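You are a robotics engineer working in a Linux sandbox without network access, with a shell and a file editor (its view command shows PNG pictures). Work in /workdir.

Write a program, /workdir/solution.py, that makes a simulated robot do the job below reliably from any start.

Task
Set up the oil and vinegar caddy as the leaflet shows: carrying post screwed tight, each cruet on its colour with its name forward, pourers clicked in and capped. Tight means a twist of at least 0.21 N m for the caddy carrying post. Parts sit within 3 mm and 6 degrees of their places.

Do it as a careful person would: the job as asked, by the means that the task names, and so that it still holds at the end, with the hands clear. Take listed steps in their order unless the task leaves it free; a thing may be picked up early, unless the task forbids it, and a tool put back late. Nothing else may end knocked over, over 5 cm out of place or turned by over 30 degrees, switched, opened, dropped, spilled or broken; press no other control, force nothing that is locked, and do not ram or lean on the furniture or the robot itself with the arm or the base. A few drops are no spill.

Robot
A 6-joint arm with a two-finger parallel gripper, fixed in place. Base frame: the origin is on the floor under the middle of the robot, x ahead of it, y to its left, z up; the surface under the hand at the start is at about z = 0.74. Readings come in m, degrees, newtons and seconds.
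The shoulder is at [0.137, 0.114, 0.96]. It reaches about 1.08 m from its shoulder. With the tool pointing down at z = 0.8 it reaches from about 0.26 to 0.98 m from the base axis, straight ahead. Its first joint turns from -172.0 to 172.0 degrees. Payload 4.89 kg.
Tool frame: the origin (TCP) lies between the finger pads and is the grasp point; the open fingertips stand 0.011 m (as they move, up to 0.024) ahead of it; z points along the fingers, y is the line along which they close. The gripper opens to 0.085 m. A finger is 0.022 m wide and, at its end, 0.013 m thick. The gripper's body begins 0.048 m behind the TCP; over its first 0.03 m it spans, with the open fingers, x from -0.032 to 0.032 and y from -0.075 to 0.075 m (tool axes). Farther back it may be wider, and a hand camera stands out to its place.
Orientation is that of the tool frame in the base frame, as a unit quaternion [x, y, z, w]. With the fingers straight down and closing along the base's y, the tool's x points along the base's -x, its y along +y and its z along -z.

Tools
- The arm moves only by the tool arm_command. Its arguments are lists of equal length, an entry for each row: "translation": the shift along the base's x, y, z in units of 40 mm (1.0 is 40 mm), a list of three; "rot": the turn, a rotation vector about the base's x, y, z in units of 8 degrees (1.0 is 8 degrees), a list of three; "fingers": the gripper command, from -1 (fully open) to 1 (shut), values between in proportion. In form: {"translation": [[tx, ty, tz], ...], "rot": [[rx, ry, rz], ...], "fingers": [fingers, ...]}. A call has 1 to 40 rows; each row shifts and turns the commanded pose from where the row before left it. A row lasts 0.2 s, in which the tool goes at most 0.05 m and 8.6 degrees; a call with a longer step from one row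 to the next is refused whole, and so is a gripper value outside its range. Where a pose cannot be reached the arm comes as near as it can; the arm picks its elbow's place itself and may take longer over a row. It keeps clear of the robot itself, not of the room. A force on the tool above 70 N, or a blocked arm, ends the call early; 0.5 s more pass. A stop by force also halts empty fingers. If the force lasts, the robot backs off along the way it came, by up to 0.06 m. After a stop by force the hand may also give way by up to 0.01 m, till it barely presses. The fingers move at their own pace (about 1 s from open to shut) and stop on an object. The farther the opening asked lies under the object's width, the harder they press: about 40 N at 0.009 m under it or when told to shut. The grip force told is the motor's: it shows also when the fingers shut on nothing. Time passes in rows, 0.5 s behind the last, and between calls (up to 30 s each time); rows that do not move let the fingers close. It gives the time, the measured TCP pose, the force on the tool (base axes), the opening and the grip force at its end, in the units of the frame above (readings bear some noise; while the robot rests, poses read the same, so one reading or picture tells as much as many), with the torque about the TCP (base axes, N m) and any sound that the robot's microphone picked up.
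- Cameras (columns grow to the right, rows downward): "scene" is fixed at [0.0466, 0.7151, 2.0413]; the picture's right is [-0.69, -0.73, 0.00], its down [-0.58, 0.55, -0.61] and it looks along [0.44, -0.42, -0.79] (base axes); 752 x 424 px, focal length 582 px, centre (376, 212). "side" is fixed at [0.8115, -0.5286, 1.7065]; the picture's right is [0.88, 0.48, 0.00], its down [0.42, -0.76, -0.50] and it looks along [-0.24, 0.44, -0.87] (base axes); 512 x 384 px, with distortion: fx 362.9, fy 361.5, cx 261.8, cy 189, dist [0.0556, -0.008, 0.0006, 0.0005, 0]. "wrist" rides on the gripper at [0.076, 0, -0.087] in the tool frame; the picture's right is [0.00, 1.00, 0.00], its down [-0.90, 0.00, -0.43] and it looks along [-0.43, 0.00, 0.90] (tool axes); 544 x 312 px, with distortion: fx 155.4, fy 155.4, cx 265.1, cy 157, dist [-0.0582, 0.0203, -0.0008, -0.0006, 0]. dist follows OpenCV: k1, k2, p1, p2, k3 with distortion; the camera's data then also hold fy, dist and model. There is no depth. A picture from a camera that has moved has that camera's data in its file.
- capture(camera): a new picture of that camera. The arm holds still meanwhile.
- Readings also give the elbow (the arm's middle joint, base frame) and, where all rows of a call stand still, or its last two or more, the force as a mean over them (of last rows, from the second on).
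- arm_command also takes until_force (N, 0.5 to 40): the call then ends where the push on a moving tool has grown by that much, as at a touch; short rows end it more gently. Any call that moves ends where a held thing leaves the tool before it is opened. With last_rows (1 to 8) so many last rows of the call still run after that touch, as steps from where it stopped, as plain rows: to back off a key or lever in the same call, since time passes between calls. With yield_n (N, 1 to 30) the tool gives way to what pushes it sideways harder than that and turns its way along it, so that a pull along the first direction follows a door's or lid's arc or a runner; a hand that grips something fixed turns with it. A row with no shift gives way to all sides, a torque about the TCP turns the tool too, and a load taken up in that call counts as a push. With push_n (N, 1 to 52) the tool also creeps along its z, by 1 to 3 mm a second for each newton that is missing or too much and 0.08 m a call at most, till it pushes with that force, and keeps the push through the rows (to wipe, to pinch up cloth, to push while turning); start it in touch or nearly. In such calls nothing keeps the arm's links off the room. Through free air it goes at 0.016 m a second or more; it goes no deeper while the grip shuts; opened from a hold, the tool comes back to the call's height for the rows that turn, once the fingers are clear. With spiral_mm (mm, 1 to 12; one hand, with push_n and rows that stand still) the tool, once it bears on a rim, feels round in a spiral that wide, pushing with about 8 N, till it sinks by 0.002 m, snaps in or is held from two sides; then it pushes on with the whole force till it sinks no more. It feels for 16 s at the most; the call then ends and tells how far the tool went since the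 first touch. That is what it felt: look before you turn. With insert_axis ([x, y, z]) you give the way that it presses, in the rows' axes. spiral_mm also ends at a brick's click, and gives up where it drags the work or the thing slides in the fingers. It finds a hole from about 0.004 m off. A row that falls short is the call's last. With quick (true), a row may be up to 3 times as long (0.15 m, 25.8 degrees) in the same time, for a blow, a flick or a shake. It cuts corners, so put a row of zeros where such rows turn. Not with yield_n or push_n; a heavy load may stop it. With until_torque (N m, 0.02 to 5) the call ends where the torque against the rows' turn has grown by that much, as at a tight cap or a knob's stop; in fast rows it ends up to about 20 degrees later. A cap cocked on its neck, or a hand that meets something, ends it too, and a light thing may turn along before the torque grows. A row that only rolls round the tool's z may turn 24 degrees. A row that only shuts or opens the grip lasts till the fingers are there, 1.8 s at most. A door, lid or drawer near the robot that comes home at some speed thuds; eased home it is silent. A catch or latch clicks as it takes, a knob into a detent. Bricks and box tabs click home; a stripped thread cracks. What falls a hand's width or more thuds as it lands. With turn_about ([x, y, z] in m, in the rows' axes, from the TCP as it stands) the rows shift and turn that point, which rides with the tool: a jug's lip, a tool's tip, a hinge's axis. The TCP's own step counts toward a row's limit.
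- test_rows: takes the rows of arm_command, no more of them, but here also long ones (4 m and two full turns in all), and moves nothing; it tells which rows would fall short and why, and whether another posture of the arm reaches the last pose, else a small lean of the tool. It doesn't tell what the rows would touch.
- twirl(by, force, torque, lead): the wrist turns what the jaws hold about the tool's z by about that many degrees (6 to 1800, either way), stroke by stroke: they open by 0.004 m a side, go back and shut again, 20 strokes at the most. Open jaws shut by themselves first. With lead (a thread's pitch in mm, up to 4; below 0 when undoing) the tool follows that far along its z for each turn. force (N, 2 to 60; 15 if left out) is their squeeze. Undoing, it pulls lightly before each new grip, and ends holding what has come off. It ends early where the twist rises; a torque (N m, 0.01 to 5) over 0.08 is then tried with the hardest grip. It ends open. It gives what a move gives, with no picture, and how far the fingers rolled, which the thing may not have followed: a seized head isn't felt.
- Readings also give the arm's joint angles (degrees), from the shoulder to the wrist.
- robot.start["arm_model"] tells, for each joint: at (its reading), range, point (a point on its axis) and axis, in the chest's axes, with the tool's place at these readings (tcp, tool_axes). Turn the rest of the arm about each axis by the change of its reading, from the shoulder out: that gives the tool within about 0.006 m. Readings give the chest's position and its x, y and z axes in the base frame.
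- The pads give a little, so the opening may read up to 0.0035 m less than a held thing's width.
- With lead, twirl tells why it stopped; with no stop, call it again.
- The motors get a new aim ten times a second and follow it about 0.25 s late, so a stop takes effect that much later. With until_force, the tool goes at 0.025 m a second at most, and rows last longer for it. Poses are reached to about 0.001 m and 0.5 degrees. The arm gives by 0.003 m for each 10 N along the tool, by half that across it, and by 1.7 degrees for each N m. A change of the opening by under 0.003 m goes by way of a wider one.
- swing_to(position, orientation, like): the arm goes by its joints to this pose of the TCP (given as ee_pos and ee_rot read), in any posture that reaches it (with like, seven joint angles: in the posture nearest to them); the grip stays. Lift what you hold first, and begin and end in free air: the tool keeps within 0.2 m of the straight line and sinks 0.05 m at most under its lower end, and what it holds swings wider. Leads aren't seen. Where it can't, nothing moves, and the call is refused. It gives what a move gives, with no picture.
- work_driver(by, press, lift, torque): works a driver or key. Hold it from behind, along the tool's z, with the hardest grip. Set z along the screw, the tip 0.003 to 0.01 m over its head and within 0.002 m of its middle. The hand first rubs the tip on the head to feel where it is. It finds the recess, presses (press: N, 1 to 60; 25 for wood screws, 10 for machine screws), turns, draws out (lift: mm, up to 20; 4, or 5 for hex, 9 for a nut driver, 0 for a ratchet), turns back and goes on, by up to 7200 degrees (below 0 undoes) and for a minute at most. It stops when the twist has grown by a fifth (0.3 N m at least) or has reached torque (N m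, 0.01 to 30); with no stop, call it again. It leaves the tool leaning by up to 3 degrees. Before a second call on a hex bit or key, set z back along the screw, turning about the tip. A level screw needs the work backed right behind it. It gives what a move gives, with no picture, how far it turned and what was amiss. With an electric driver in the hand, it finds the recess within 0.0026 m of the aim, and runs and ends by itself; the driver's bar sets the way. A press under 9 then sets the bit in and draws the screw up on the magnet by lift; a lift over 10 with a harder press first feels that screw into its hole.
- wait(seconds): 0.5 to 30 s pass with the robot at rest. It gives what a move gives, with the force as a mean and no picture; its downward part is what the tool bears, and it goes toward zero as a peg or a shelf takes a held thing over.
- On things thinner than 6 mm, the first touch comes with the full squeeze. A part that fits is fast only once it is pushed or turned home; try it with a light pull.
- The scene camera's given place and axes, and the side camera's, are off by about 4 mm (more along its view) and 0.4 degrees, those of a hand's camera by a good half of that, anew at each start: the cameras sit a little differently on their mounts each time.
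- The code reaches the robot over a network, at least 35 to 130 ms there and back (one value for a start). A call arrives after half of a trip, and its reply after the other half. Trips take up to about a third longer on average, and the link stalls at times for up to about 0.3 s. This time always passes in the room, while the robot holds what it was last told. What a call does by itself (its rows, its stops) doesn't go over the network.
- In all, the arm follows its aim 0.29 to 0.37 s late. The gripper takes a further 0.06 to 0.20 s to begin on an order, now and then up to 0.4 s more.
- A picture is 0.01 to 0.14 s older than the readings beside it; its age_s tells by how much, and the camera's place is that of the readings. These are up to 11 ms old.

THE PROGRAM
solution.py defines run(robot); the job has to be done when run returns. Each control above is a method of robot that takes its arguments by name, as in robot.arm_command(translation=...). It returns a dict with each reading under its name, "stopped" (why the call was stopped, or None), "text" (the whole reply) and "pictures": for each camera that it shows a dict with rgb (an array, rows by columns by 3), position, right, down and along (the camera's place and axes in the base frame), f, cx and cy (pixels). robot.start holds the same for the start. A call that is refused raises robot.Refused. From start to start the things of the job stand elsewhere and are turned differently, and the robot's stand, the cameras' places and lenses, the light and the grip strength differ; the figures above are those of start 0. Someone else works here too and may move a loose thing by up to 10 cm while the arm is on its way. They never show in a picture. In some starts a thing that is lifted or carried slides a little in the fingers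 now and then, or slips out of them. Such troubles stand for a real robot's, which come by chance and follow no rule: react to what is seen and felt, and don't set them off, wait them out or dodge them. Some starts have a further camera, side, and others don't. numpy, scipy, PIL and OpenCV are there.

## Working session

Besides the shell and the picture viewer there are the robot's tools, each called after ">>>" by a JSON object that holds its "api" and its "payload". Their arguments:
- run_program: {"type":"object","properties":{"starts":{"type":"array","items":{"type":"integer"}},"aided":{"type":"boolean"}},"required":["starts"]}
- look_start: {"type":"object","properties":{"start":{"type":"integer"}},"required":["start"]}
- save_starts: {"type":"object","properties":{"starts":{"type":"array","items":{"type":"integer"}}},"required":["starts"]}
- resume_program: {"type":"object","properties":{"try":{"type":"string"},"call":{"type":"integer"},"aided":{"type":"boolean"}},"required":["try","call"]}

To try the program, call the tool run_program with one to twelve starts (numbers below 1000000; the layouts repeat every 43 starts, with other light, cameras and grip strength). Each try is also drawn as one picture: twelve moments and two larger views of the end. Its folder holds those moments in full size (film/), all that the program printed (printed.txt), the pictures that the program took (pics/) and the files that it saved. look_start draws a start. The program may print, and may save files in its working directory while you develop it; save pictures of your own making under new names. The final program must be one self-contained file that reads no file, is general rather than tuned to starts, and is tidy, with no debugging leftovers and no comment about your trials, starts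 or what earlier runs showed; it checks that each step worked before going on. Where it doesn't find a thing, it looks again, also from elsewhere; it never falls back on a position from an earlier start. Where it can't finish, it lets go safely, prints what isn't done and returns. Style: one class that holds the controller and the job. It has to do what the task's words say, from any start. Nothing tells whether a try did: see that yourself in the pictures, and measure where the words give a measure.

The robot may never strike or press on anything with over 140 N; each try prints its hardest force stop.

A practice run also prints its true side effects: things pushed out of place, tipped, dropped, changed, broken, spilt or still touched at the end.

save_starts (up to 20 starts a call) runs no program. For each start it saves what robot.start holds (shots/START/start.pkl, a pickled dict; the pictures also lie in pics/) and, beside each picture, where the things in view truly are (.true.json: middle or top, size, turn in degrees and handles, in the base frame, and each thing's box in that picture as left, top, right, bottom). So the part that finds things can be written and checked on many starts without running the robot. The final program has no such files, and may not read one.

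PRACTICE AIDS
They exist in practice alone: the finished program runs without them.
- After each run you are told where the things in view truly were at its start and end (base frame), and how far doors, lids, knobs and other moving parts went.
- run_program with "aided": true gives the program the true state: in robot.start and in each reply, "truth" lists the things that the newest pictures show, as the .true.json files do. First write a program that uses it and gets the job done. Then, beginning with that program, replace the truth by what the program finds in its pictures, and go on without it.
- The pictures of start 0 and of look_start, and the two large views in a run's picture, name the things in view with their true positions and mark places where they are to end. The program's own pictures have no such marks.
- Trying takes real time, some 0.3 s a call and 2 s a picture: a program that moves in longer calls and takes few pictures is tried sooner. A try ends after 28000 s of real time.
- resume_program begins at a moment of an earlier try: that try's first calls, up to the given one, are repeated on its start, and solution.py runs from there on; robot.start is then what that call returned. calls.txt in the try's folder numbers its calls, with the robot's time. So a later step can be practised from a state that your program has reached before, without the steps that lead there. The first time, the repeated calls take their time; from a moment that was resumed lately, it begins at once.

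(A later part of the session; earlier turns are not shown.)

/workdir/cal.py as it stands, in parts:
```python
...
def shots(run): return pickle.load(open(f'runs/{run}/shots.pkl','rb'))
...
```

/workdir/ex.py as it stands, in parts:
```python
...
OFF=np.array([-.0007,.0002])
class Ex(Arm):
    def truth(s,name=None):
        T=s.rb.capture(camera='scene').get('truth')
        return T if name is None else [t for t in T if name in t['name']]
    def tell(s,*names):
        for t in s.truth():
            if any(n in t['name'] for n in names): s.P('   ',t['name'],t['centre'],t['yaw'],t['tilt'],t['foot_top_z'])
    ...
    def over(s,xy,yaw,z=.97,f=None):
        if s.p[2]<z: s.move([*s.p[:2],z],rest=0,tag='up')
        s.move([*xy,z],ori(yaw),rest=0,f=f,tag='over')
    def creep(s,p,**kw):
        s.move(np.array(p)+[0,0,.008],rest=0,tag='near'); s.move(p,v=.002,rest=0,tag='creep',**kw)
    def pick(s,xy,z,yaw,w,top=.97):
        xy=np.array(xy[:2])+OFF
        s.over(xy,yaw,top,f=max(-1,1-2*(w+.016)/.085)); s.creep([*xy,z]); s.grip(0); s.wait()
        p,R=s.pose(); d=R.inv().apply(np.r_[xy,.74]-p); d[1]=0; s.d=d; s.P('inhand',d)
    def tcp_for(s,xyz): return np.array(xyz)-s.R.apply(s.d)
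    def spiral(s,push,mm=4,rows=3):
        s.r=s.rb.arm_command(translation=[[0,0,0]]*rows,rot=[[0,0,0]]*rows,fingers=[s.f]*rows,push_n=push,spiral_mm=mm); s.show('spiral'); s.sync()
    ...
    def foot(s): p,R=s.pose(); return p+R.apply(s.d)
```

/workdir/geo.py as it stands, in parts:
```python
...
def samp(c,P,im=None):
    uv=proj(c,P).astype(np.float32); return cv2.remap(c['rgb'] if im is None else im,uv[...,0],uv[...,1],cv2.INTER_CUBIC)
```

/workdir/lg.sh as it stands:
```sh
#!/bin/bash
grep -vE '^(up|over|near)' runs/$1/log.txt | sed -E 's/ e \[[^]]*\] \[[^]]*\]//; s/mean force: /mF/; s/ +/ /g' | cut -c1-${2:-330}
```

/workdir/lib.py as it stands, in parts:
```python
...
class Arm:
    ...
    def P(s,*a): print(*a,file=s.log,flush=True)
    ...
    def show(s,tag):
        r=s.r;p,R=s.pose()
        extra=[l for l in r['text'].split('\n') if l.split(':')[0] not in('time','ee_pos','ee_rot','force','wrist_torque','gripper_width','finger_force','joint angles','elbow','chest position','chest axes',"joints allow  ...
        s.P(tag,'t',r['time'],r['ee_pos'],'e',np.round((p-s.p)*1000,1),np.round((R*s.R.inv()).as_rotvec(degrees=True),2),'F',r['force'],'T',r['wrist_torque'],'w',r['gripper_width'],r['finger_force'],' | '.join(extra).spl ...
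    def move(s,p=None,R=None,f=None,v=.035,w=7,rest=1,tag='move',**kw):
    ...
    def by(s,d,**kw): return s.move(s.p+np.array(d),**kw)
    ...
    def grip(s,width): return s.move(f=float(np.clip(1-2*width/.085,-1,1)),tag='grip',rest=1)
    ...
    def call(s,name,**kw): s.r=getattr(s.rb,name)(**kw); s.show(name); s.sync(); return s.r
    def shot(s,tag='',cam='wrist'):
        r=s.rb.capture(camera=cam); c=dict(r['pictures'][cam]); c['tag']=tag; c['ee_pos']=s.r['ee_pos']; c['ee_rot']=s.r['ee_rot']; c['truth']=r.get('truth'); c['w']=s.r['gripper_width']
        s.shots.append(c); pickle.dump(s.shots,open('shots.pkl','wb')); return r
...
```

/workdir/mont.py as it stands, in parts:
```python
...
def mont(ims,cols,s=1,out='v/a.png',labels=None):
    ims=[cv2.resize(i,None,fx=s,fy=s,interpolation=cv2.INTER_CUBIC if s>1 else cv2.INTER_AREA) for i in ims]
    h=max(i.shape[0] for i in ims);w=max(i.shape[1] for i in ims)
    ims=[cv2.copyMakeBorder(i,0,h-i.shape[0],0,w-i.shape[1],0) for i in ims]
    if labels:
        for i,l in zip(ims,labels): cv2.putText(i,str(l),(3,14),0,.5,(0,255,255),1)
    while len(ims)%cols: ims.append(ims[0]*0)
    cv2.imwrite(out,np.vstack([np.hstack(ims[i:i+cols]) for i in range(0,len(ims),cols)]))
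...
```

```bash
cd /workdir; ./lg.sh $(ls runs | tail -1) 300 | grep -vE '^(move|creep|wait|inhand)' | sed -E 's/ t [0-9.]+//; s/ T \[[^]]*\]//; s/the force on the tool changed by as much as was asked/FORCE/'
```

```text
grip [0.5443, 0.4567, 0.8665] F [-0.4, -0.7, 0.2] w 0.0248 39.4 mF[0.08, -0.2, 0.14]
insert [0.5415, 0.0607, 0.8887] F [-0.9, 0.7, -0.3] w 0.0248 40.2 stopped in row 24: FORCE
foot [0.54203452 0.06058895 0.76220114] [0.54167169 0.05920329]
spiral [0.5418, 0.0619, 0.8884] F [-1.0, -1.0, 7.2] w 0.0248 39.8 mF[-0.56, -0.68, 6.77] | the tool went since the first touch: [0.0, 0.0008, -0.0001]
foot [0.54198307 0.06071896 0.76190561] [0.54167169 0.05920329]
grip [0.5418, 0.0618, 0.8884] F [0.0, 1.4, 0.0] w 0.0403 0.0 mF[-0.04, -0.14, -0.06]
 cruet caddy base [0.543, 0.119, 0.776] 89.0 0 [0.74, 0.812]
 yellow cruet [0.542, 0.06, 0.823] 92.0 0 [0.762, 0.884]
grip [0.662, 0.3836, 0.8663] F [0.5, 0.9, 3.6] w 0.0303 23.8 mF[0.08, 0.39, 3.87]
insert [0.6647, 0.495, 0.8863] F [0.4, -0.1, 0.4] w 0.0303 24.5 stopped in row 24: FORCE
foot [0.77101573 0.52714997 0.76044191] [ 0.54097008 -0.00779304]
spiral [0.6648, 0.496, 0.8864] F [0.0, -1.1, 7.8] w 0.0303 24.7 mF[0.4, -0.18, 7.86] | the tool went since the first touch: [0.0, 0.0008, 0.0]
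foot [0.77151684 0.52806409 0.76085988] [ 0.54097008 -0.00779304]
grip [0.6648, 0.4962, 0.8865] F [-0.5, -0.8, 0.2] w 0.0405 0.0 mF[0.08, -0.1, 0.34]
 cruet caddy base [0.543, 0.119, 0.776] 89.0 0 [0.74, 0.812]
 green cruet [0.728, 0.55, 0.801] -105.0 0 [0.74, 0.862]
grip [0.6614, 0.4691, 0.8465] F [1.2, 0.2, 6.3] w 0.0441 15.6 mF[0.26, -0.96, 7.46] | stops so far: 1, the hardest at 70 N
insert [0.5366, -0.3498, 0.968] F [-0.7, -0.1, 0.4] w 0.0268 27.0 stops so far: 1, the hardest at 70 N
foot [0.539494 0.05955391 0.86654558] [0.5413 0.0602]
 steel pourer [0.569, -0.347, 0.764] -150.0 0 [0.74, 0.788]
 steel pourer [0.882, -0.232, 0.764] 109.0 0 [0.74, 0.788]
 steel pourer [0.65, -0.341, 0.764] -171.0 0 [0.74, 0.788]
press8 [0.5364, -0.3497, 0.9605] F [1.1, 0.6, 0.1] w 0.0268 27.5 stops so far: 1, the hardest at 70 N
foot [0.539294 0.05965391 0.85904558] [0.5413 0.0602]
press12 [0.5365, -0.3497, 0.9606] F [-0.1, -0.6, 0.0] w 0.0268 27.1 mF[-0.16, 0.09, 0.42] | stops so far: 1, the hardest at 70 N
foot [0.539394 0.05965391 0.85914558] [0.5413 0.0602]
press18 [0.5365, -0.3497, 0.9606] F [0.5, -0.1, -0.1] w 0.0268 27.2 mF[0.11, 0.15, 0.03] | stops so far: 1, the hardest at 70 N
foot [0.539394 0.05965391 0.85914558] [0.5413 0.0602]
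press25 [0.5365, -0.3497, 0.9606] F [-0.8, 0.8, -0.6] w 0.0268 27.0 mF[0.17, -0.16, 0.14] | stops so far: 1, the hardest at 70 N
foot [0.539394 0.05965391 0.85914558] [0.5413 0.0602]
 steel pourer [0.569, -0.347, 0.764] -150.0 0 [0.74, 0.788]
 steel pourer [0.882, -0.232, 0.764] 109.0 0 [0.74, 0.788]
 steel pourer [0.65, -0.341, 0.764] -171.0 0 [0.74, 0.788]
pull [0.5371, -0.3504, 0.9617] F [1.1, -0.3, -1.1] w 0.0268 27.5 mF[0.0, 0.0, 0.04] | stops so far: 1, the hardest at 70 N
pull [0.5371, -0.3505, 0.9626] F [-0.3, -0.1, -0.2] w 0.0268 27.3 mF[-0.07, -0.09, -0.01] | stops so far: 1, the hardest at 70 N
pull [0.5373, -0.3506, 0.9635] F [0.4, 0.1, -0.7] w 0.0268 27.0 mF[-0.15, 0.36, 0.04] | stops so far: 1, the hardest at 70 N
grip [0.5372, -0.3505, 0.9635] F [0.2, 0.3, -0.1] w 0.0405 0.1 mF[0.06, 0.01, 0.02] | stops so far: 1, the hardest at 70 N
 yellow cruet [0.542, 0.06, 0.823] 92.0 0 [0.762, 0.884]
 steel pourer [0.569, -0.347, 0.764] -150.0 0 [0.74, 0.788]
 steel pourer [0.882, -0.232, 0.764] 109.0 0 [0.74, 0.788]
 steel pourer [0.65, -0.341, 0.764] -171.0 0 [0.74, 0.788]
grip [0.5283, -0.1265, 0.7715] F [0.3, 0.4, 0.3] w 0.0162 40.1 mF[-0.09, 0.1, 0.25] | stops so far: 1, the hardest at 70 N
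insert [0.5402, 0.0605, 0.9204] F [0.1, 0.8, 0.2] w 0.0162 39.7 stops so far: 1, the hardest at 70 N
foot [0.54015665 0.06058423 0.8888976 ] [0.5413 0.0602]
spiral [0.5409, 0.0603, 0.9081] F [2.0, 1.0, 6.8] w 0.0162 39.7 mF[0.11, 0.02, 7.5] | the tool went since the first touch: [-0.0004, -0.0001, 0.0] | stops so far: 1, the hardest at 70 N
foot [0.54098875 0.06042867 0.87659785] [0.5413 0.0602]
pull [0.5406, 0.0607, 0.9082] F [1.2, -0.7, 8.2] w 0.0162 39.9 mF[0.92, -0.46, 7.85] | stops so far: 1, the hardest at 70 N
pull [0.5409, 0.0606, 0.9081] F [0.3, -0.1, 5.8] w 0.0162 39.9 mF[0.56, -0.06, 5.87] | stops so far: 1, the hardest at 70 N
pull [0.5406, 0.0612, 0.9082] F [0.6, 0.0, 3.5] w 0.0162 39.5 mF[0.8, -0.56, 3.73] | stops so far: 1, the hardest at 70 N
grip [0.5405, 0.0609, 0.9074] F [-0.3, 0.3, -0.1] w 0.04 0.0 mF[0.1, -0.1, 0.77] | stops so far: 1, the hardest at 70 N
 white dust cap [0.542, 0.06, 0.88] 102.0 0 [0.866, 0.895]
 yellow cruet [0.542, 0.06, 0.823] 93.0 0 [0.762, 0.884]
 white dust cap [0.91, -0.321, 0.754] -85.0 0 [0.74, 0.769]
 white dust cap [0.511, -0.248, 0.754] -173.0 0 [0.74, 0.769]
 white dust cap [0.689, -0.021, 0.754] 61.0 0 [0.74, 0.769]
grip [0.8814, -0.2311, 0.7758] F [1.0, -1.3, -0.2] w 0.024 39.5 mF[-0.1, -0.3, 0.07] | stops so far: 1, the hardest at 70 N
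insert [0.7295, 0.5493, 0.901] F [0.4, -0.4, -0.7] w 0.024 39.6 stops so far: 1, the hardest at 70 N
foot [0.72944647 0.54905341 0.86520561] [0.7273 0.5502]
 steel pourer [0.569, -0.347, 0.764] -150.0 0 [0.74, 0.788]
 steel pourer [0.729, 0.55, 0.889] -162.0 0 [0.865, 0.913]
 steel pourer [0.65, -0.341, 0.764] -171.0 0 [0.74, 0.788]
spiral [0.729, 0.5507, 0.8855] F [0.0, -1.3, 7.2] w 0.024 39.5 mF[-0.73, -0.11, 7.36] | the tool went since the first touch: [0.0001, 0.0009, -0.0001] | stops so far: 1, the hardest at 70 N
foot [0.72889847 0.55060499 0.84970499] [0.7273 0.5502]
 steel pourer [0.569, -0.347, 0.764] -150.0 0 [0.74, 0.788]
 steel pourer [0.729, 0.552, 0.874] -161.0 0 [0.85, 0.898]
 steel pourer [0.65, -0.341, 0.764] -171.0 0 [0.74, 0.788]
pull [0.7289, 0.5505, 0.8855] F [-1.2, -0.9, 6.2] w 0.024 39.6 mF[-0.52, -1.3, 5.66] | stops so far: 1, the hardest at 70 N
pull [0.7289, 0.5505, 0.8855] F [-1.0, -1.6, 6.3] w 0.024 40.4 mF[-0.84, -0.68, 5.5] | stops so far: 1, the hardest at 70 N
pull [0.7289, 0.5503, 0.8855] F [-0.1, -0.4, 3.6] w 0.024 39.8 mF[-0.47, -0.59, 4.17] | stops so far: 1, the hardest at 70 N
grip [0.7281, 0.5508, 0.8855] F [0.1, 0.1, -0.4] w 0.0404 0.0 mF[-0.1, -0.04, 0.01] | stops so far: 1, the hardest at 70 N
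 green cruet [0.729, 0.55, 0.801] -105.0 0 [0.74, 0.862]
 steel pourer [0.569, -0.347, 0.764] -150.0 0 [0.74, 0.788]
 steel pourer [0.729, 0.551, 0.873] -164.0 0 [0.849, 0.897]
 steel pourer [0.65, -0.341, 0.764] -171.0 0 [0.74, 0.788]
grip [0.8898, -0.2463, 0.7638] F [-1.8, 0.2, 16.0] w 0.0002 32.4 mF[-3.05, 0.95, 16.79] | stops so far: 1, the hardest at 70 N
insert [0.7296, 0.5288, 0.914] F [0.5, 0.3, -0.2] w 0.0002 31.7 stops so far: 1, the hardest at 70 N
foot [0.72976192 0.54914314 0.8898626 ] [0.7273 0.5502]
spiral [0.73, 0.5286, 0.8855] F [-0.4, -0.4, 8.6] w 0.0002 30.2 mF[-0.28, -0.84, 7.21] | the tool went since the first touch: [-0.0002, -0.0002, -0.0003] | stops so far: 1, the hardest at 70 N
foot [0.73054276 0.54903861 0.86144897] [0.7273 0.5502]
pull [0.7301, 0.5286, 0.8856] F [0.2, -0.5, 5.5] w 0.0002 29.8 mF[-0.19, -0.52, 5.7] | stops so far: 1, the hardest at 70 N
pull [0.7299, 0.5283, 0.8856] F [0.5, 0.6, 4.7] w 0.0002 29.5 mF[0.15, 0.11, 5.42] | stops so far: 1, the hardest at 70 N
pull [0.7299, 0.5283, 0.8856] F [0.1, 0.5, 5.2] w 0.0002 30.2 mF[0.21, 0.06, 5.07] | stops so far: 1, the hardest at 70 N
grip [0.7299, 0.5284, 0.8856] F [0.0, -0.3, -0.1] w 0.04 0.0 mF[-0.08, 0.24, 0.22] | stops so far: 1, the hardest at 70 N
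 green cruet [0.729, 0.551, 0.801] -105.0 0 [0.74, 0.862]
 white dust cap [0.542, 0.06, 0.88] 102.0 0 [0.866, 0.895]
 white dust cap [0.91, -0.321, 0.754] -85.0 0 [0.74, 0.769]
 white dust cap [0.511, -0.248, 0.754] -173.0 0 [0.74, 0.769]
 white dust cap [0.689, -0.021, 0.754] 61.0 0 [0.74, 0.769]
```

```bash
cd /workdir; grep -E '^(over|near)' runs/012_start0/log.txt | grep -iE 'short|limit|block|reach' | sed -E 's/.* w 0\.[0-9]+ [0-9.]+//' | cut -c1-260 | sort | uniq | head -5; python3 - <<'E'
s=open('lib.py').read()
s=s.replace("' | '.join(extra).split('; the commanded')[0][:500])","' | '.join(l.split('; the commanded')[0] for l in extra)[:500])")
open('lib.py','w').write(s)
E
cat > solution.py <<'E'
import sys; sys.path.insert(0,'/workdir')
from ex import *
def run(robot):
    a=Ex(robot)
    for k,name in enumerate(('yellow','red')):
        t=a.truth('pourer')[[0,2][k]]; c=a.truth(name)[0]; g=np.array(c['centre'][:2])+OFF
        a.pick(t['centre'],.74+.0385,0,.024,top=1.0); a.by([0,0,.05]); a.shot('held')
        a.over(g,0,1.0); a.creep(a.tcp_for([*g,.866])); a.shot('above')
        if k==0:
            for i in range(13):
                a.by([0,0,-.002 if i<4 else -.0015],rest=2,tag='step')
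            a.P('foot',a.foot())
        else:
            a.move(a.tcp_for([*g+[.0025,0],.866]))
            a.move(a.tcp_for([*g+[.0025,0],.845]),v=.001,until_force=3,rest=0,tag='insert'); a.P('foot',a.foot())
            a.spiral(20); a.P('foot',a.foot())
        a.tell(name); a.P([x for x in a.truth('pourer') if x['centre'][2]>.8])
        for i in range(4): a.by([0,0,.002],rest=2,tag='pull')
        a.P([x for x in a.truth('pourer') if x['centre'][2]>.8]);a.tell(name)
        a.by([0,0,-.015],v=.001,until_force=4,rest=0,tag='back')
        a.grip(.04); a.by([0,0,.06]); a.shot('in')
        t=a.truth('dust cap')[[0,2][k]]
        a.pick(t['centre'],.74+.032,0,.016,top=1.0); a.by([0,0,.05]); a.shot('held')
        a.over(g,0,1.0); a.creep(a.tcp_for([*g,.901])); a.shot('above')
        if k==0:
            for i in range(12): a.by([0,0,-.004 if i<5 else -.0015],rest=2,tag='step')
            a.P('foot',a.foot())
        else:
            a.move(a.tcp_for([*g+[.0025,0],.901]))
            a.move(a.tcp_for([*g+[.0025,0],.87]),v=.001,until_force=3,rest=0,tag='insert'); a.P('foot',a.foot())
            a.spiral(10); a.P('foot',a.foot())
        for i in range(4): a.by([0,0,.002],rest=2,tag='pull')
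        a.P([x for x in a.truth('cap') if x['centre'][2]>.8]);a.tell(name)
        a.by([0,0,-.015],v=.001,until_force=4,rest=0,tag='back')
        a.grip(.04); a.by([0,0,.06]); a.shot('in'); a.P([x for x in a.truth('cap') if x['centre'][2]>.8])
E
```

```text
 out of reach, approached as far as the arm can: row 1 (row 1: joint 6 at its end (1 is at the shoulder); short by 0.001 m and 7.0 degrees)
 out of reach, approached as far as the arm can: row 1 (row 1: joint 6 at its end (1 is at the shoulder); short by 0.013 m and 1.0 degrees)
 out of reach, approached as far as the arm can: row 1 (row 1: joint 6 at its end (1 is at the shoulder); short by 0.016 m and 6.0 degrees)
 out of reach, approached as far as the arm can: row 16 (row 16: joint 6 at its end (1 is at the shoulder); short by 0.005 m and 2.0 degrees)
 out of reach, approached as far as the arm can: row 2 (row 2: joint 6 at its end (1 is at the shoulder); short by 0.0 m and 6.0 degrees)
```

>>> {"api": "run_program", "payload": {"starts": [0], "aided": true}}

```text
start 0: the program ran to its end; ended at 210 s after 134 calls; force stops 0; side effects: none; picture: runs/013_start0/film.png
truly, at the start (base frame, m): cruet caddy base middle [0.544, 0.123, 0.776], turned 89.0 degrees; black caddy pillar middle [0.587, -0.096, 0.76], turned -129.0 degrees; black caddy pillar middle [0.818, -0.177, 0.76], turned -151.0 degrees; caddy guard rail middle [0.734, 0.207, 0.757], turned -91.0 degrees; green cruet middle [0.728, 0.55, 0.801], turned -105.0 degrees; white dust cap middle [0.529, -0.128, 0.754], turned -2.0 degrees; yellow cruet middle [0.545, 0.456, 0.801], turned 4.0 degrees; white dust cap middle [0.91, -0.321, 0.754], turned -85.0 degrees; blue cruet middle [0.647, 0.506, 0.801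], turned 22.0 degrees; white dust cap middle [0.511, -0.248, 0.754], turned -173.0 degrees; red cruet middle [0.658, 0.349, 0.801], turned -5.0 degrees; white dust cap middle [0.689, -0.021, 0.754], turned 61.0 degrees; caddy carrying post middle [0.774, -0.234, 0.804], turned 161.0 degrees; steel pourer middle [0.569, -0.347, 0.764], turned -150.0 degrees; steel pourer middle [0.882, -0.232, 0.764], turned 109.0 degrees; steel pourer middle [0.65, -0.341, 0.764], turned -171.0 degrees
truly, at the end (base frame, m): cruet caddy base middle [0.544, 0.123, 0.776], turned 89.0 degrees; black caddy pillar middle [0.587, -0.096, 0.76], turned -129.0 degrees; black caddy pillar middle [0.818, -0.177, 0.76], turned -151.0 degrees; caddy guard rail middle [0.734, 0.207, 0.757], turned -91.0 degrees; green cruet middle [0.728, 0.55, 0.801], turned -105.0 degrees; white dust cap middle [0.545, 0.456, 0.888], turned -1.0 degrees; yellow cruet middle [0.546, 0.456, 0.801], turned 4.0 degrees; white dust cap middle [0.91, -0.321, 0.754], turned -85.0 degrees; blue cruet middle [0.647, 0.506, 0.801], turned 22.0 degrees; white dust cap middle [0.66, 0.349, 0.888], turned -173.0 degrees; red cruet middle [0.66, 0.349, 0.801], turned -2.0 degrees; white dust cap middle [0.689, -0.021, 0.754], turned 61.0 degrees; caddy carrying post middle [0.774, -0.234, 0.804], turned 161.0 degrees; steel pourer middle [0.546, 0.456, 0.872], turned -150.0 degrees; steel pourer middle [0.882, -0.232, 0.764], turned 109.0 degrees; steel pourer middle [0.66, 0.349, 0.872], turned -168.0 degrees
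```

```bash
cd /workdir; ./lg.sh $(ls runs | tail -1) 400 | grep -vE '^(move|creep|wait|inhand|grip)' | sed -E "s/ t [0-9.]+ \[[0-9.-]+, [0-9.-]+,//; s/ F \[[^]]*\] T \[[^]]*\] w [0-9.]+ [0-9.]+//; s/the force on the tool changed by as much as was asked/FORCE/g; s/'size.*'tilt'//; s/'box.*//"
```

```text
step 0.9018] mF[0.04, 0.2, -0.2]
step 0.8994] mF[-0.57, 0.01, -0.24]
step 0.8987] mF[-0.09, 0.06, -0.26]
step 0.8959] mF[-0.09, 0.37, -0.04]
step 0.8947] mF[-0.01, 0.15, 0.04]
step 0.8928] mF[-0.01, -0.06, 0.06]
step 0.8908] mF[-0.25, 0.05, -0.12]
step 0.8895] mF[0.11, -0.01, -0.34]
step 0.8885] mF[0.36, -0.05, 0.05]
step 0.8871] mF[-0.33, -0.78, 1.39]
step 0.8858] mF[-0.77, 0.16, 2.75] | heard: snap
step 0.8858] mF[-1.01, -0.17, 4.63]
step 0.8857] mF[-1.63, -0.31, 9.09]
foot [0.545 0.4569 0.848 ]
 yellow cruet [0.546, 0.457, 0.801] 4.0 0 [0.74, 0.862]
[{'name': 'steel pourer', 'centre': [0.546, 0.457, 0.872], : 0, 'foot_top_z': [0.848, 0.896]}]
pull 0.8857] mF[-1.05, -0.07, 5.31]
pull 0.8859] mF[-0.34, 0.65, 0.74]
pull 0.8866] mF[0.1, 0.5, -1.45]
pull 0.8891] mF[0.21, -0.22, -1.31]
[{'name': 'steel pourer', 'centre': [0.545, 0.455, 0.875], : 0, 'foot_top_z': [0.851, 0.899]}]
 yellow cruet [0.545, 0.455, 0.804] 4.0 0 [0.743, 0.865]
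back 0.8858] stopped in row 9: FORCE
step 0.9287] mF[0.24, -0.02, -0.13]
step 0.9246] mF[-0.32, -0.08, 0.25]
step 0.9206] mF[0.1, -0.04, -0.04]
step 0.9162] mF[0.56, 0.26, -0.26]
step 0.9126] mF[0.18, 0.07, 0.04]
step 0.9115] mF[0.47, 0.21, -0.13]
step 0.9107] mF[0.31, 0.11, 0.17]
step 0.9088] mF[-0.63, 0.22, 0.25]
step 0.9069] mF[-0.04, 0.17, -0.05]
step 0.9057] mF[0.2, -0.06, -0.13]
step 0.9048] mF[0.47, -0.01, 2.43]
step 0.9048] mF[0.23, 0.02, 4.27]
foot [0.5455 0.4561638 0.87289833]
pull 0.9049] mF[0.21, 0.73, 2.61]
pull 0.9052] mF[0.12, -0.13, 0.46]
pull 0.9073] mF[0.09, 0.11, -0.03]
pull 0.9092] mF[0.05, 0.01, -0.03]
[{'name': 'white dust cap', 'centre': [0.544, 0.455, 0.892], : 0, 'foot_top_z': [0.877, 0.907]}]
 yellow cruet [0.545, 0.456, 0.801] 4.0 1 [0.74, 0.863]
back 0.9048] stopped in row 9: FORCE
[{'name': 'white dust cap', 'centre': [0.545, 0.456, 0.888], : 0, 'foot_top_z': [0.873, 0.902]}]
insert 0.8861] heard: snap | stopped in row 21: FORCE
foot [0.65819792 0.3492762 0.84800215]
spiral 0.8857] mF[-0.14, -0.15, 7.8] | the tool went since the first touch: [0.0005, 0.0001, -0.0004]
foot [0.65927496 0.34944041 0.84760443]
 red cruet [0.66, 0.35, 0.801] -4.0 0 [0.74, 0.862]
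[{'name': 'steel pourer', 'centre': [0.546, 0.456, 0.872], : 0, 'foot_top_z': [0.848, 0.896]}]
pull 0.8858] mF[-0.7, 1.38, 4.81]
pull 0.8858] mF[-1.01, 1.37, 2.75]
pull 0.8864] mF[0.06, 0.15, -0.84]
pull 0.8885] mF[0.09, -0.03, -1.19]
[{'name': 'steel pourer', 'centre': [0.546, 0.456, 0.872], : 0, 'foot_top_z': [0.851, 0.899]}]
 red cruet [0.66, 0.349, 0.804] -3.0 0 [0.743, 0.865]
back 0.8858] stopped in row 8: FORCE
insert 0.905] stopped in row 31: FORCE
foot [0.66080476 0.34920685 0.87350476]
spiral 0.9048] mF[-0.7, 0.16, 7.94] | the tool went since the first touch: [0.0, -0.0001, -0.0001]
foot [0.66067918 0.34941881 0.87330729]
pull 0.9047] mF[0.34, -0.08, 2.14]
pull 0.9056] mF[-0.21, 0.2, -0.11]
pull 0.9068] mF[0.16, 0.17, 0.05]
pull 0.9087] mF[-0.06, 0.31, -0.15]
[{'name': 'white dust cap', 'centre': [0.545, 0.456, 0.888], : 0, 'foot_top_z': [0.877, 0.906]}]
 red cruet [0.66, 0.349, 0.801] -2.0 0 [0.74, 0.862]
back 0.9047] stopped in row 8: FORCE
[{'name': 'white dust cap', 'centre': [0.545, 0.456, 0.888], : 0, 'foot_top_z': [0.873, 0.902]}]
```

```bash
cd /workdir; cat > t6.py <<'E'
from cal import *; from mont import mont
ims=[]
for n,i in [(12,12),(12,16),(5,12),(9,16),(16,13),(2,17)]:
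    c=shots(f'006_start{n}')[i]; I=c['rgb'].astype(np.float32)
    Y=I[...,0]-I[...,2]; L=I.mean(2)
    med=lambda a,k:cv2.medianBlur(np.clip(a,0,255).astype(np.uint8),k).astype(np.float32)
    Yl=med(Y,35);Ll=med(L,35)
    fg=np.clip((1-Y/np.maximum(Yl,25))/.7,0,1); tone=np.clip(L/Ll/2,0,1)
    g=lambda a:cv2.cvtColor((a*255).astype(np.uint8),cv2.COLOR_GRAY2BGR)[:220]
    ims+=[c['rgb'][:220,:,::-1].copy(),g(fg),g(tone)]
mont(ims,3,1.05)
E
python3 t6.py
```

```text
(no output)
```

View /workdir/v/a.png

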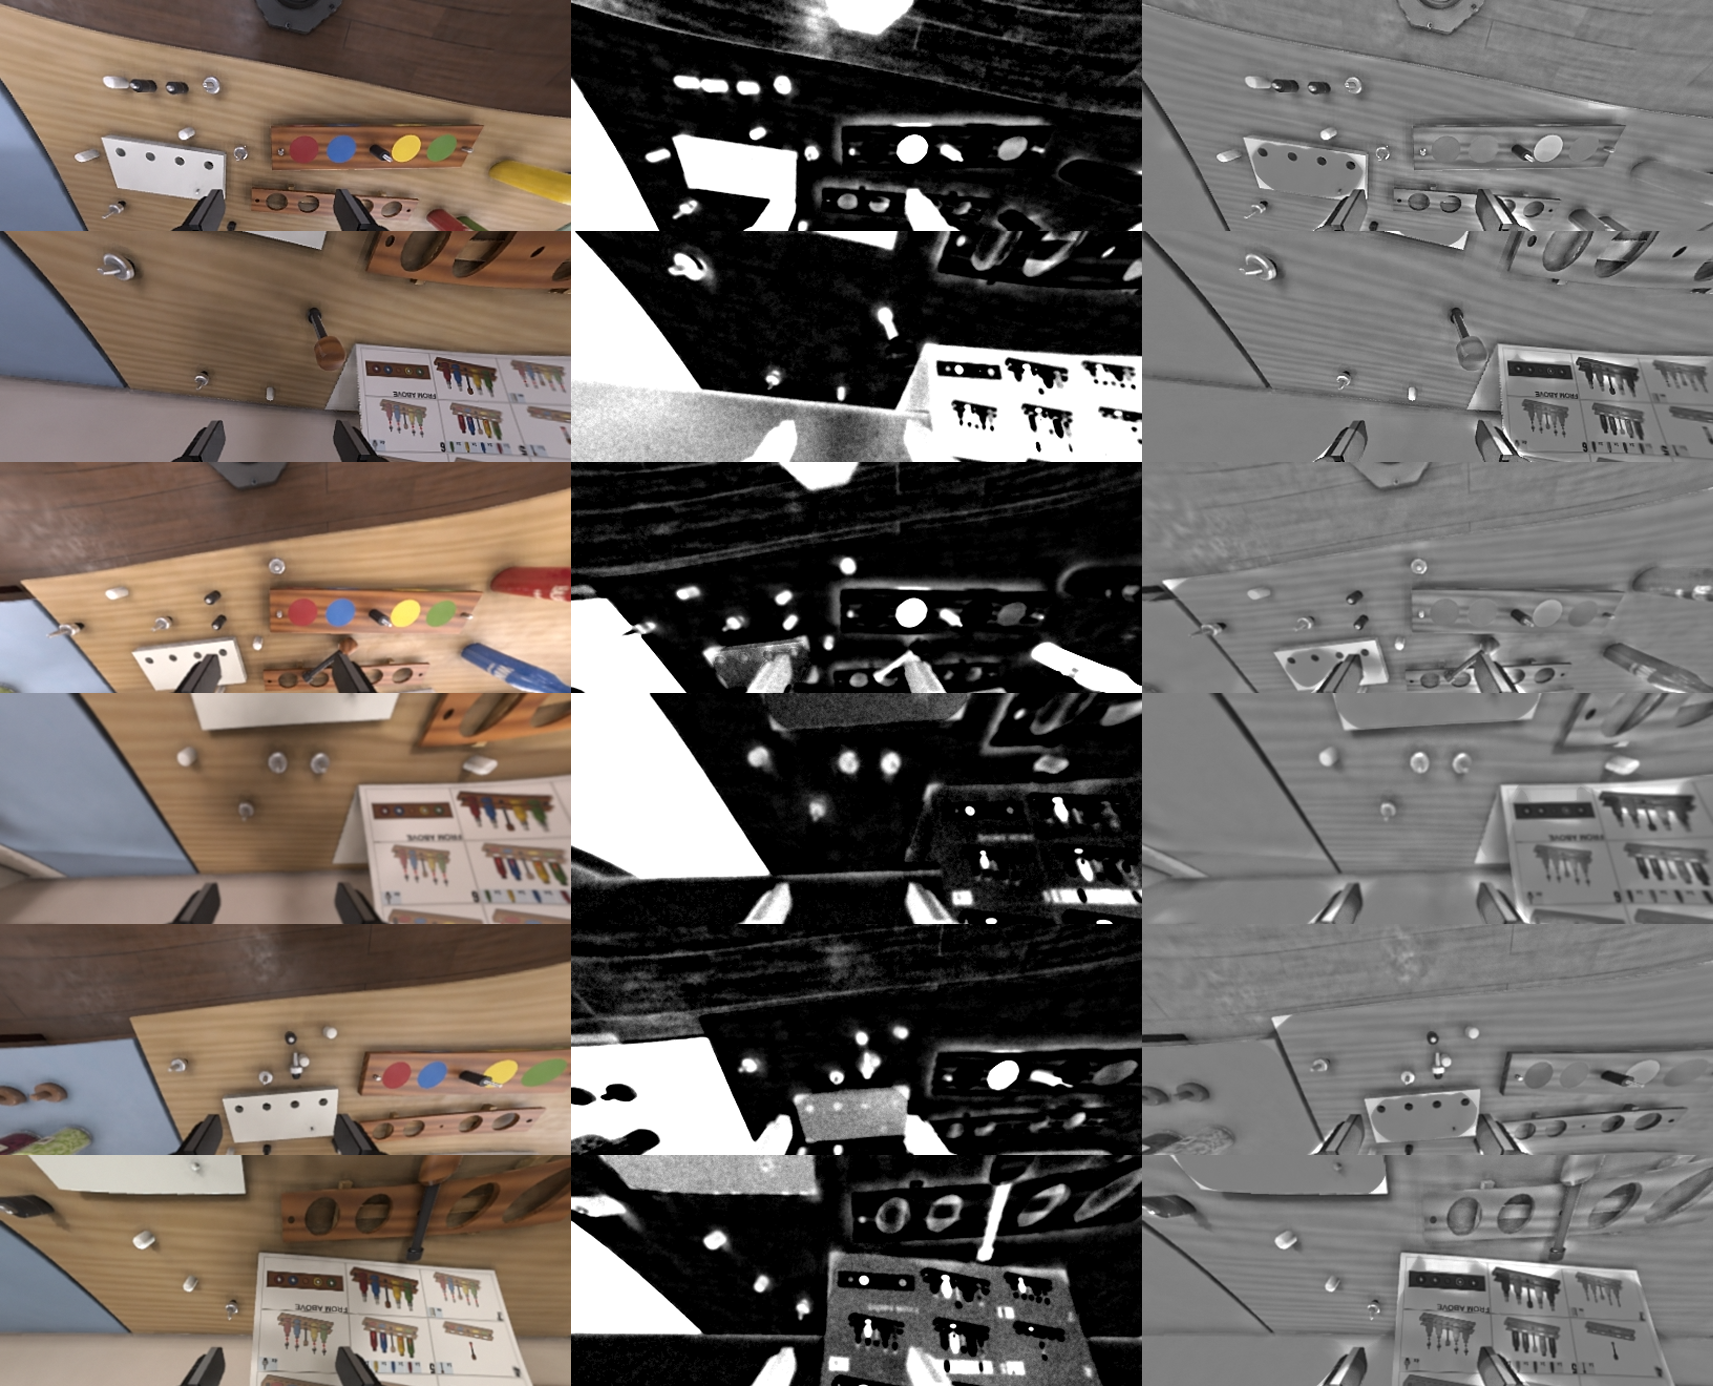

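```bash
cd /workdir; cat > solution.py <<'E'
import sys; sys.path.insert(0,'/workdir')
from ex import *
def run(robot):
    a=Ex(robot); c=robot.start['pictures']['side']
    al=c['along']/np.linalg.norm(c['along']); z=np.cross(al,c['down']); z*=np.sign(z@c['right'])/np.linalg.norm(z); dn=np.cross(al,z)
    p=c['position']+.55*al+.08*z
    for x in (dn,-al,al):
        R=Rot.from_matrix(np.c_[x,np.cross(z,x),z])
        a.call('swing_to',position=list(p),orientation=list(R.as_quat()))
        for w in (.085,.035):
            a.grip(w); a.shot('hand','side'); a.shot('hand')
    a.call('swing_to',position=[.6,0,1.0],orientation=[0,1,0,0])
    a.P(robot.test_rows(translation=[[10,0,0]],rot=[[0,0,0]],fingers=[0]))
E
```

```text
(no output)
```

>>> {"api": "run_program", "payload": {"starts": [0]}}

```text
start 0: the program ran to its end; ended at 26 s after 23 calls; force stops 0; side effects: none; picture: runs/014_start0/film.png
truly, at the start (base frame, m): cruet caddy base middle [0.544, 0.123, 0.776], turned 89.0 degrees; black caddy pillar middle [0.587, -0.096, 0.76], turned -129.0 degrees; black caddy pillar middle [0.818, -0.177, 0.76], turned -151.0 degrees; caddy guard rail middle [0.734, 0.207, 0.757], turned -91.0 degrees; green cruet middle [0.728, 0.55, 0.801], turned -105.0 degrees; white dust cap middle [0.529, -0.128, 0.754], turned -2.0 degrees; yellow cruet middle [0.545, 0.456, 0.801], turned 4.0 degrees; white dust cap middle [0.91, -0.321, 0.754], turned -85.0 degrees; blue cruet middle [0.647, 0.506, 0.801], turned 22.0 degrees; white dust cap middle [0.511, -0.248, 0.754], turned -173.0 degrees; red cruet middle [0.658, 0.349, 0.801], turned -5.0 degrees; white dust cap middle [0.689, -0.021, 0.754], turned 61.0 degrees; caddy carrying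 post middle [0.774, -0.234, 0.804], turned 161.0 degrees; steel pourer middle [0.569, -0.347, 0.764], turned -150.0 degrees; steel pourer middle [0.882, -0.232, 0.764], turned 109.0 degrees; steel pourer middle [0.65, -0.341, 0.764], turned -171.0 degrees
truly, at the end (base frame, m): cruet caddy base middle [0.544, 0.123, 0.776], turned 89.0 degrees; black caddy pillar middle [0.587, -0.096, 0.76], turned -129.0 degrees; black caddy pillar middle [0.818, -0.177, 0.76], turned -151.0 degrees; caddy guard rail middle [0.734, 0.207, 0.757], turned -91.0 degrees; green cruet middle [0.728, 0.55, 0.801], turned -105.0 degrees; white dust cap middle [0.529, -0.128, 0.754], turned -2.0 degrees; yellow cruet middle [0.545, 0.456, 0.801], turned 4.0 degrees; white dust cap middle [0.91, -0.321, 0.754], turned -85.0 degrees; blue cruet middle [0.647, 0.506, 0.801], turned 22.0 degrees; white dust cap middle [0.511, -0.248, 0.754], turned -173.0 degrees; red cruet middle [0.658, 0.349, 0.801], turned -5.0 degrees; white dust cap middle [0.689, -0.021, 0.754], turned 61.0 degrees; caddy carrying post middle [0.774, -0.234, 0.804], turned 161.0 degrees; steel pourer middle [0.569, -0.347, 0.764], turned -150.0 degrees; steel pourer middle [0.882, -0.232, 0.764], turned 109.0 degrees; steel pourer middle [0.65, -0.341, 0.764], turned -171.0 degrees
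```

```bash
cd /workdir; R=$(ls runs | tail -1); tail -1 runs/$R/log.txt | cut -c1-700; cat > t7.py <<E
from cal import *; from mont import mont
S=[s for s in shots('$R') if s['rgb'].shape[1]==512]; ims=[]
for i,c in enumerate(S):
    R=Rot.from_quat(c['ee_rot']); k=2; ax=0 if i<2 else 1
    zz=np.arange(-320,40,1/k); ww=np.arange(-120,120,1/k)
    P=np.zeros((len(ww),len(zz),3)); P[...,2]=zz[None]*.001; P[...,ax]=ww[:,None]*.001
    P=P@R.as_matrix().T+c['ee_pos']; im=samp(c,P)[...,::-1].copy(); im=(255*(im/255)**.55).astype(np.uint8)
    for z in range(-320,40,20):
        cv2.putText(im,str(z),(int((z+320)*k)-10,12),0,.35,(0,255,0))
        for w in range(-120,120,20): cv2.circle(im,(int((z+320)*k),int((w+120)*k)),1,(0,255,0) if w and z else (0,0,255),-1)
    for w in range(-100,120,20): cv2.putText(im,str(w),(0,int((w+120)*k)+4),0,.35,(0,255,0))
    ims.append(im)
mont([ims[0],ims[1],ims[4],ims[5]],2)
E
python3 t7.py
```

```text
{'stopped': None, 'text': 'would fall short: row 1 (row 1: joint 3 at its end (1 is at the shoulder); short by 0.061 m and 0.0 degrees; no clear posture reaches the last pose from here; it does with the tool turned by [0.0, -30.0, 0.0] degrees about the base axes)', 'would fall short': 'row 1 (row 1: joint 3 at its end (1 is at the shoulder); short by 0.061 m and 0.0 degrees; no clear posture reaches the last pose from here; it does with the tool turned by [0.0, -30.0, 0.0] degrees about the base axes)', 'pictures': {}}
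```

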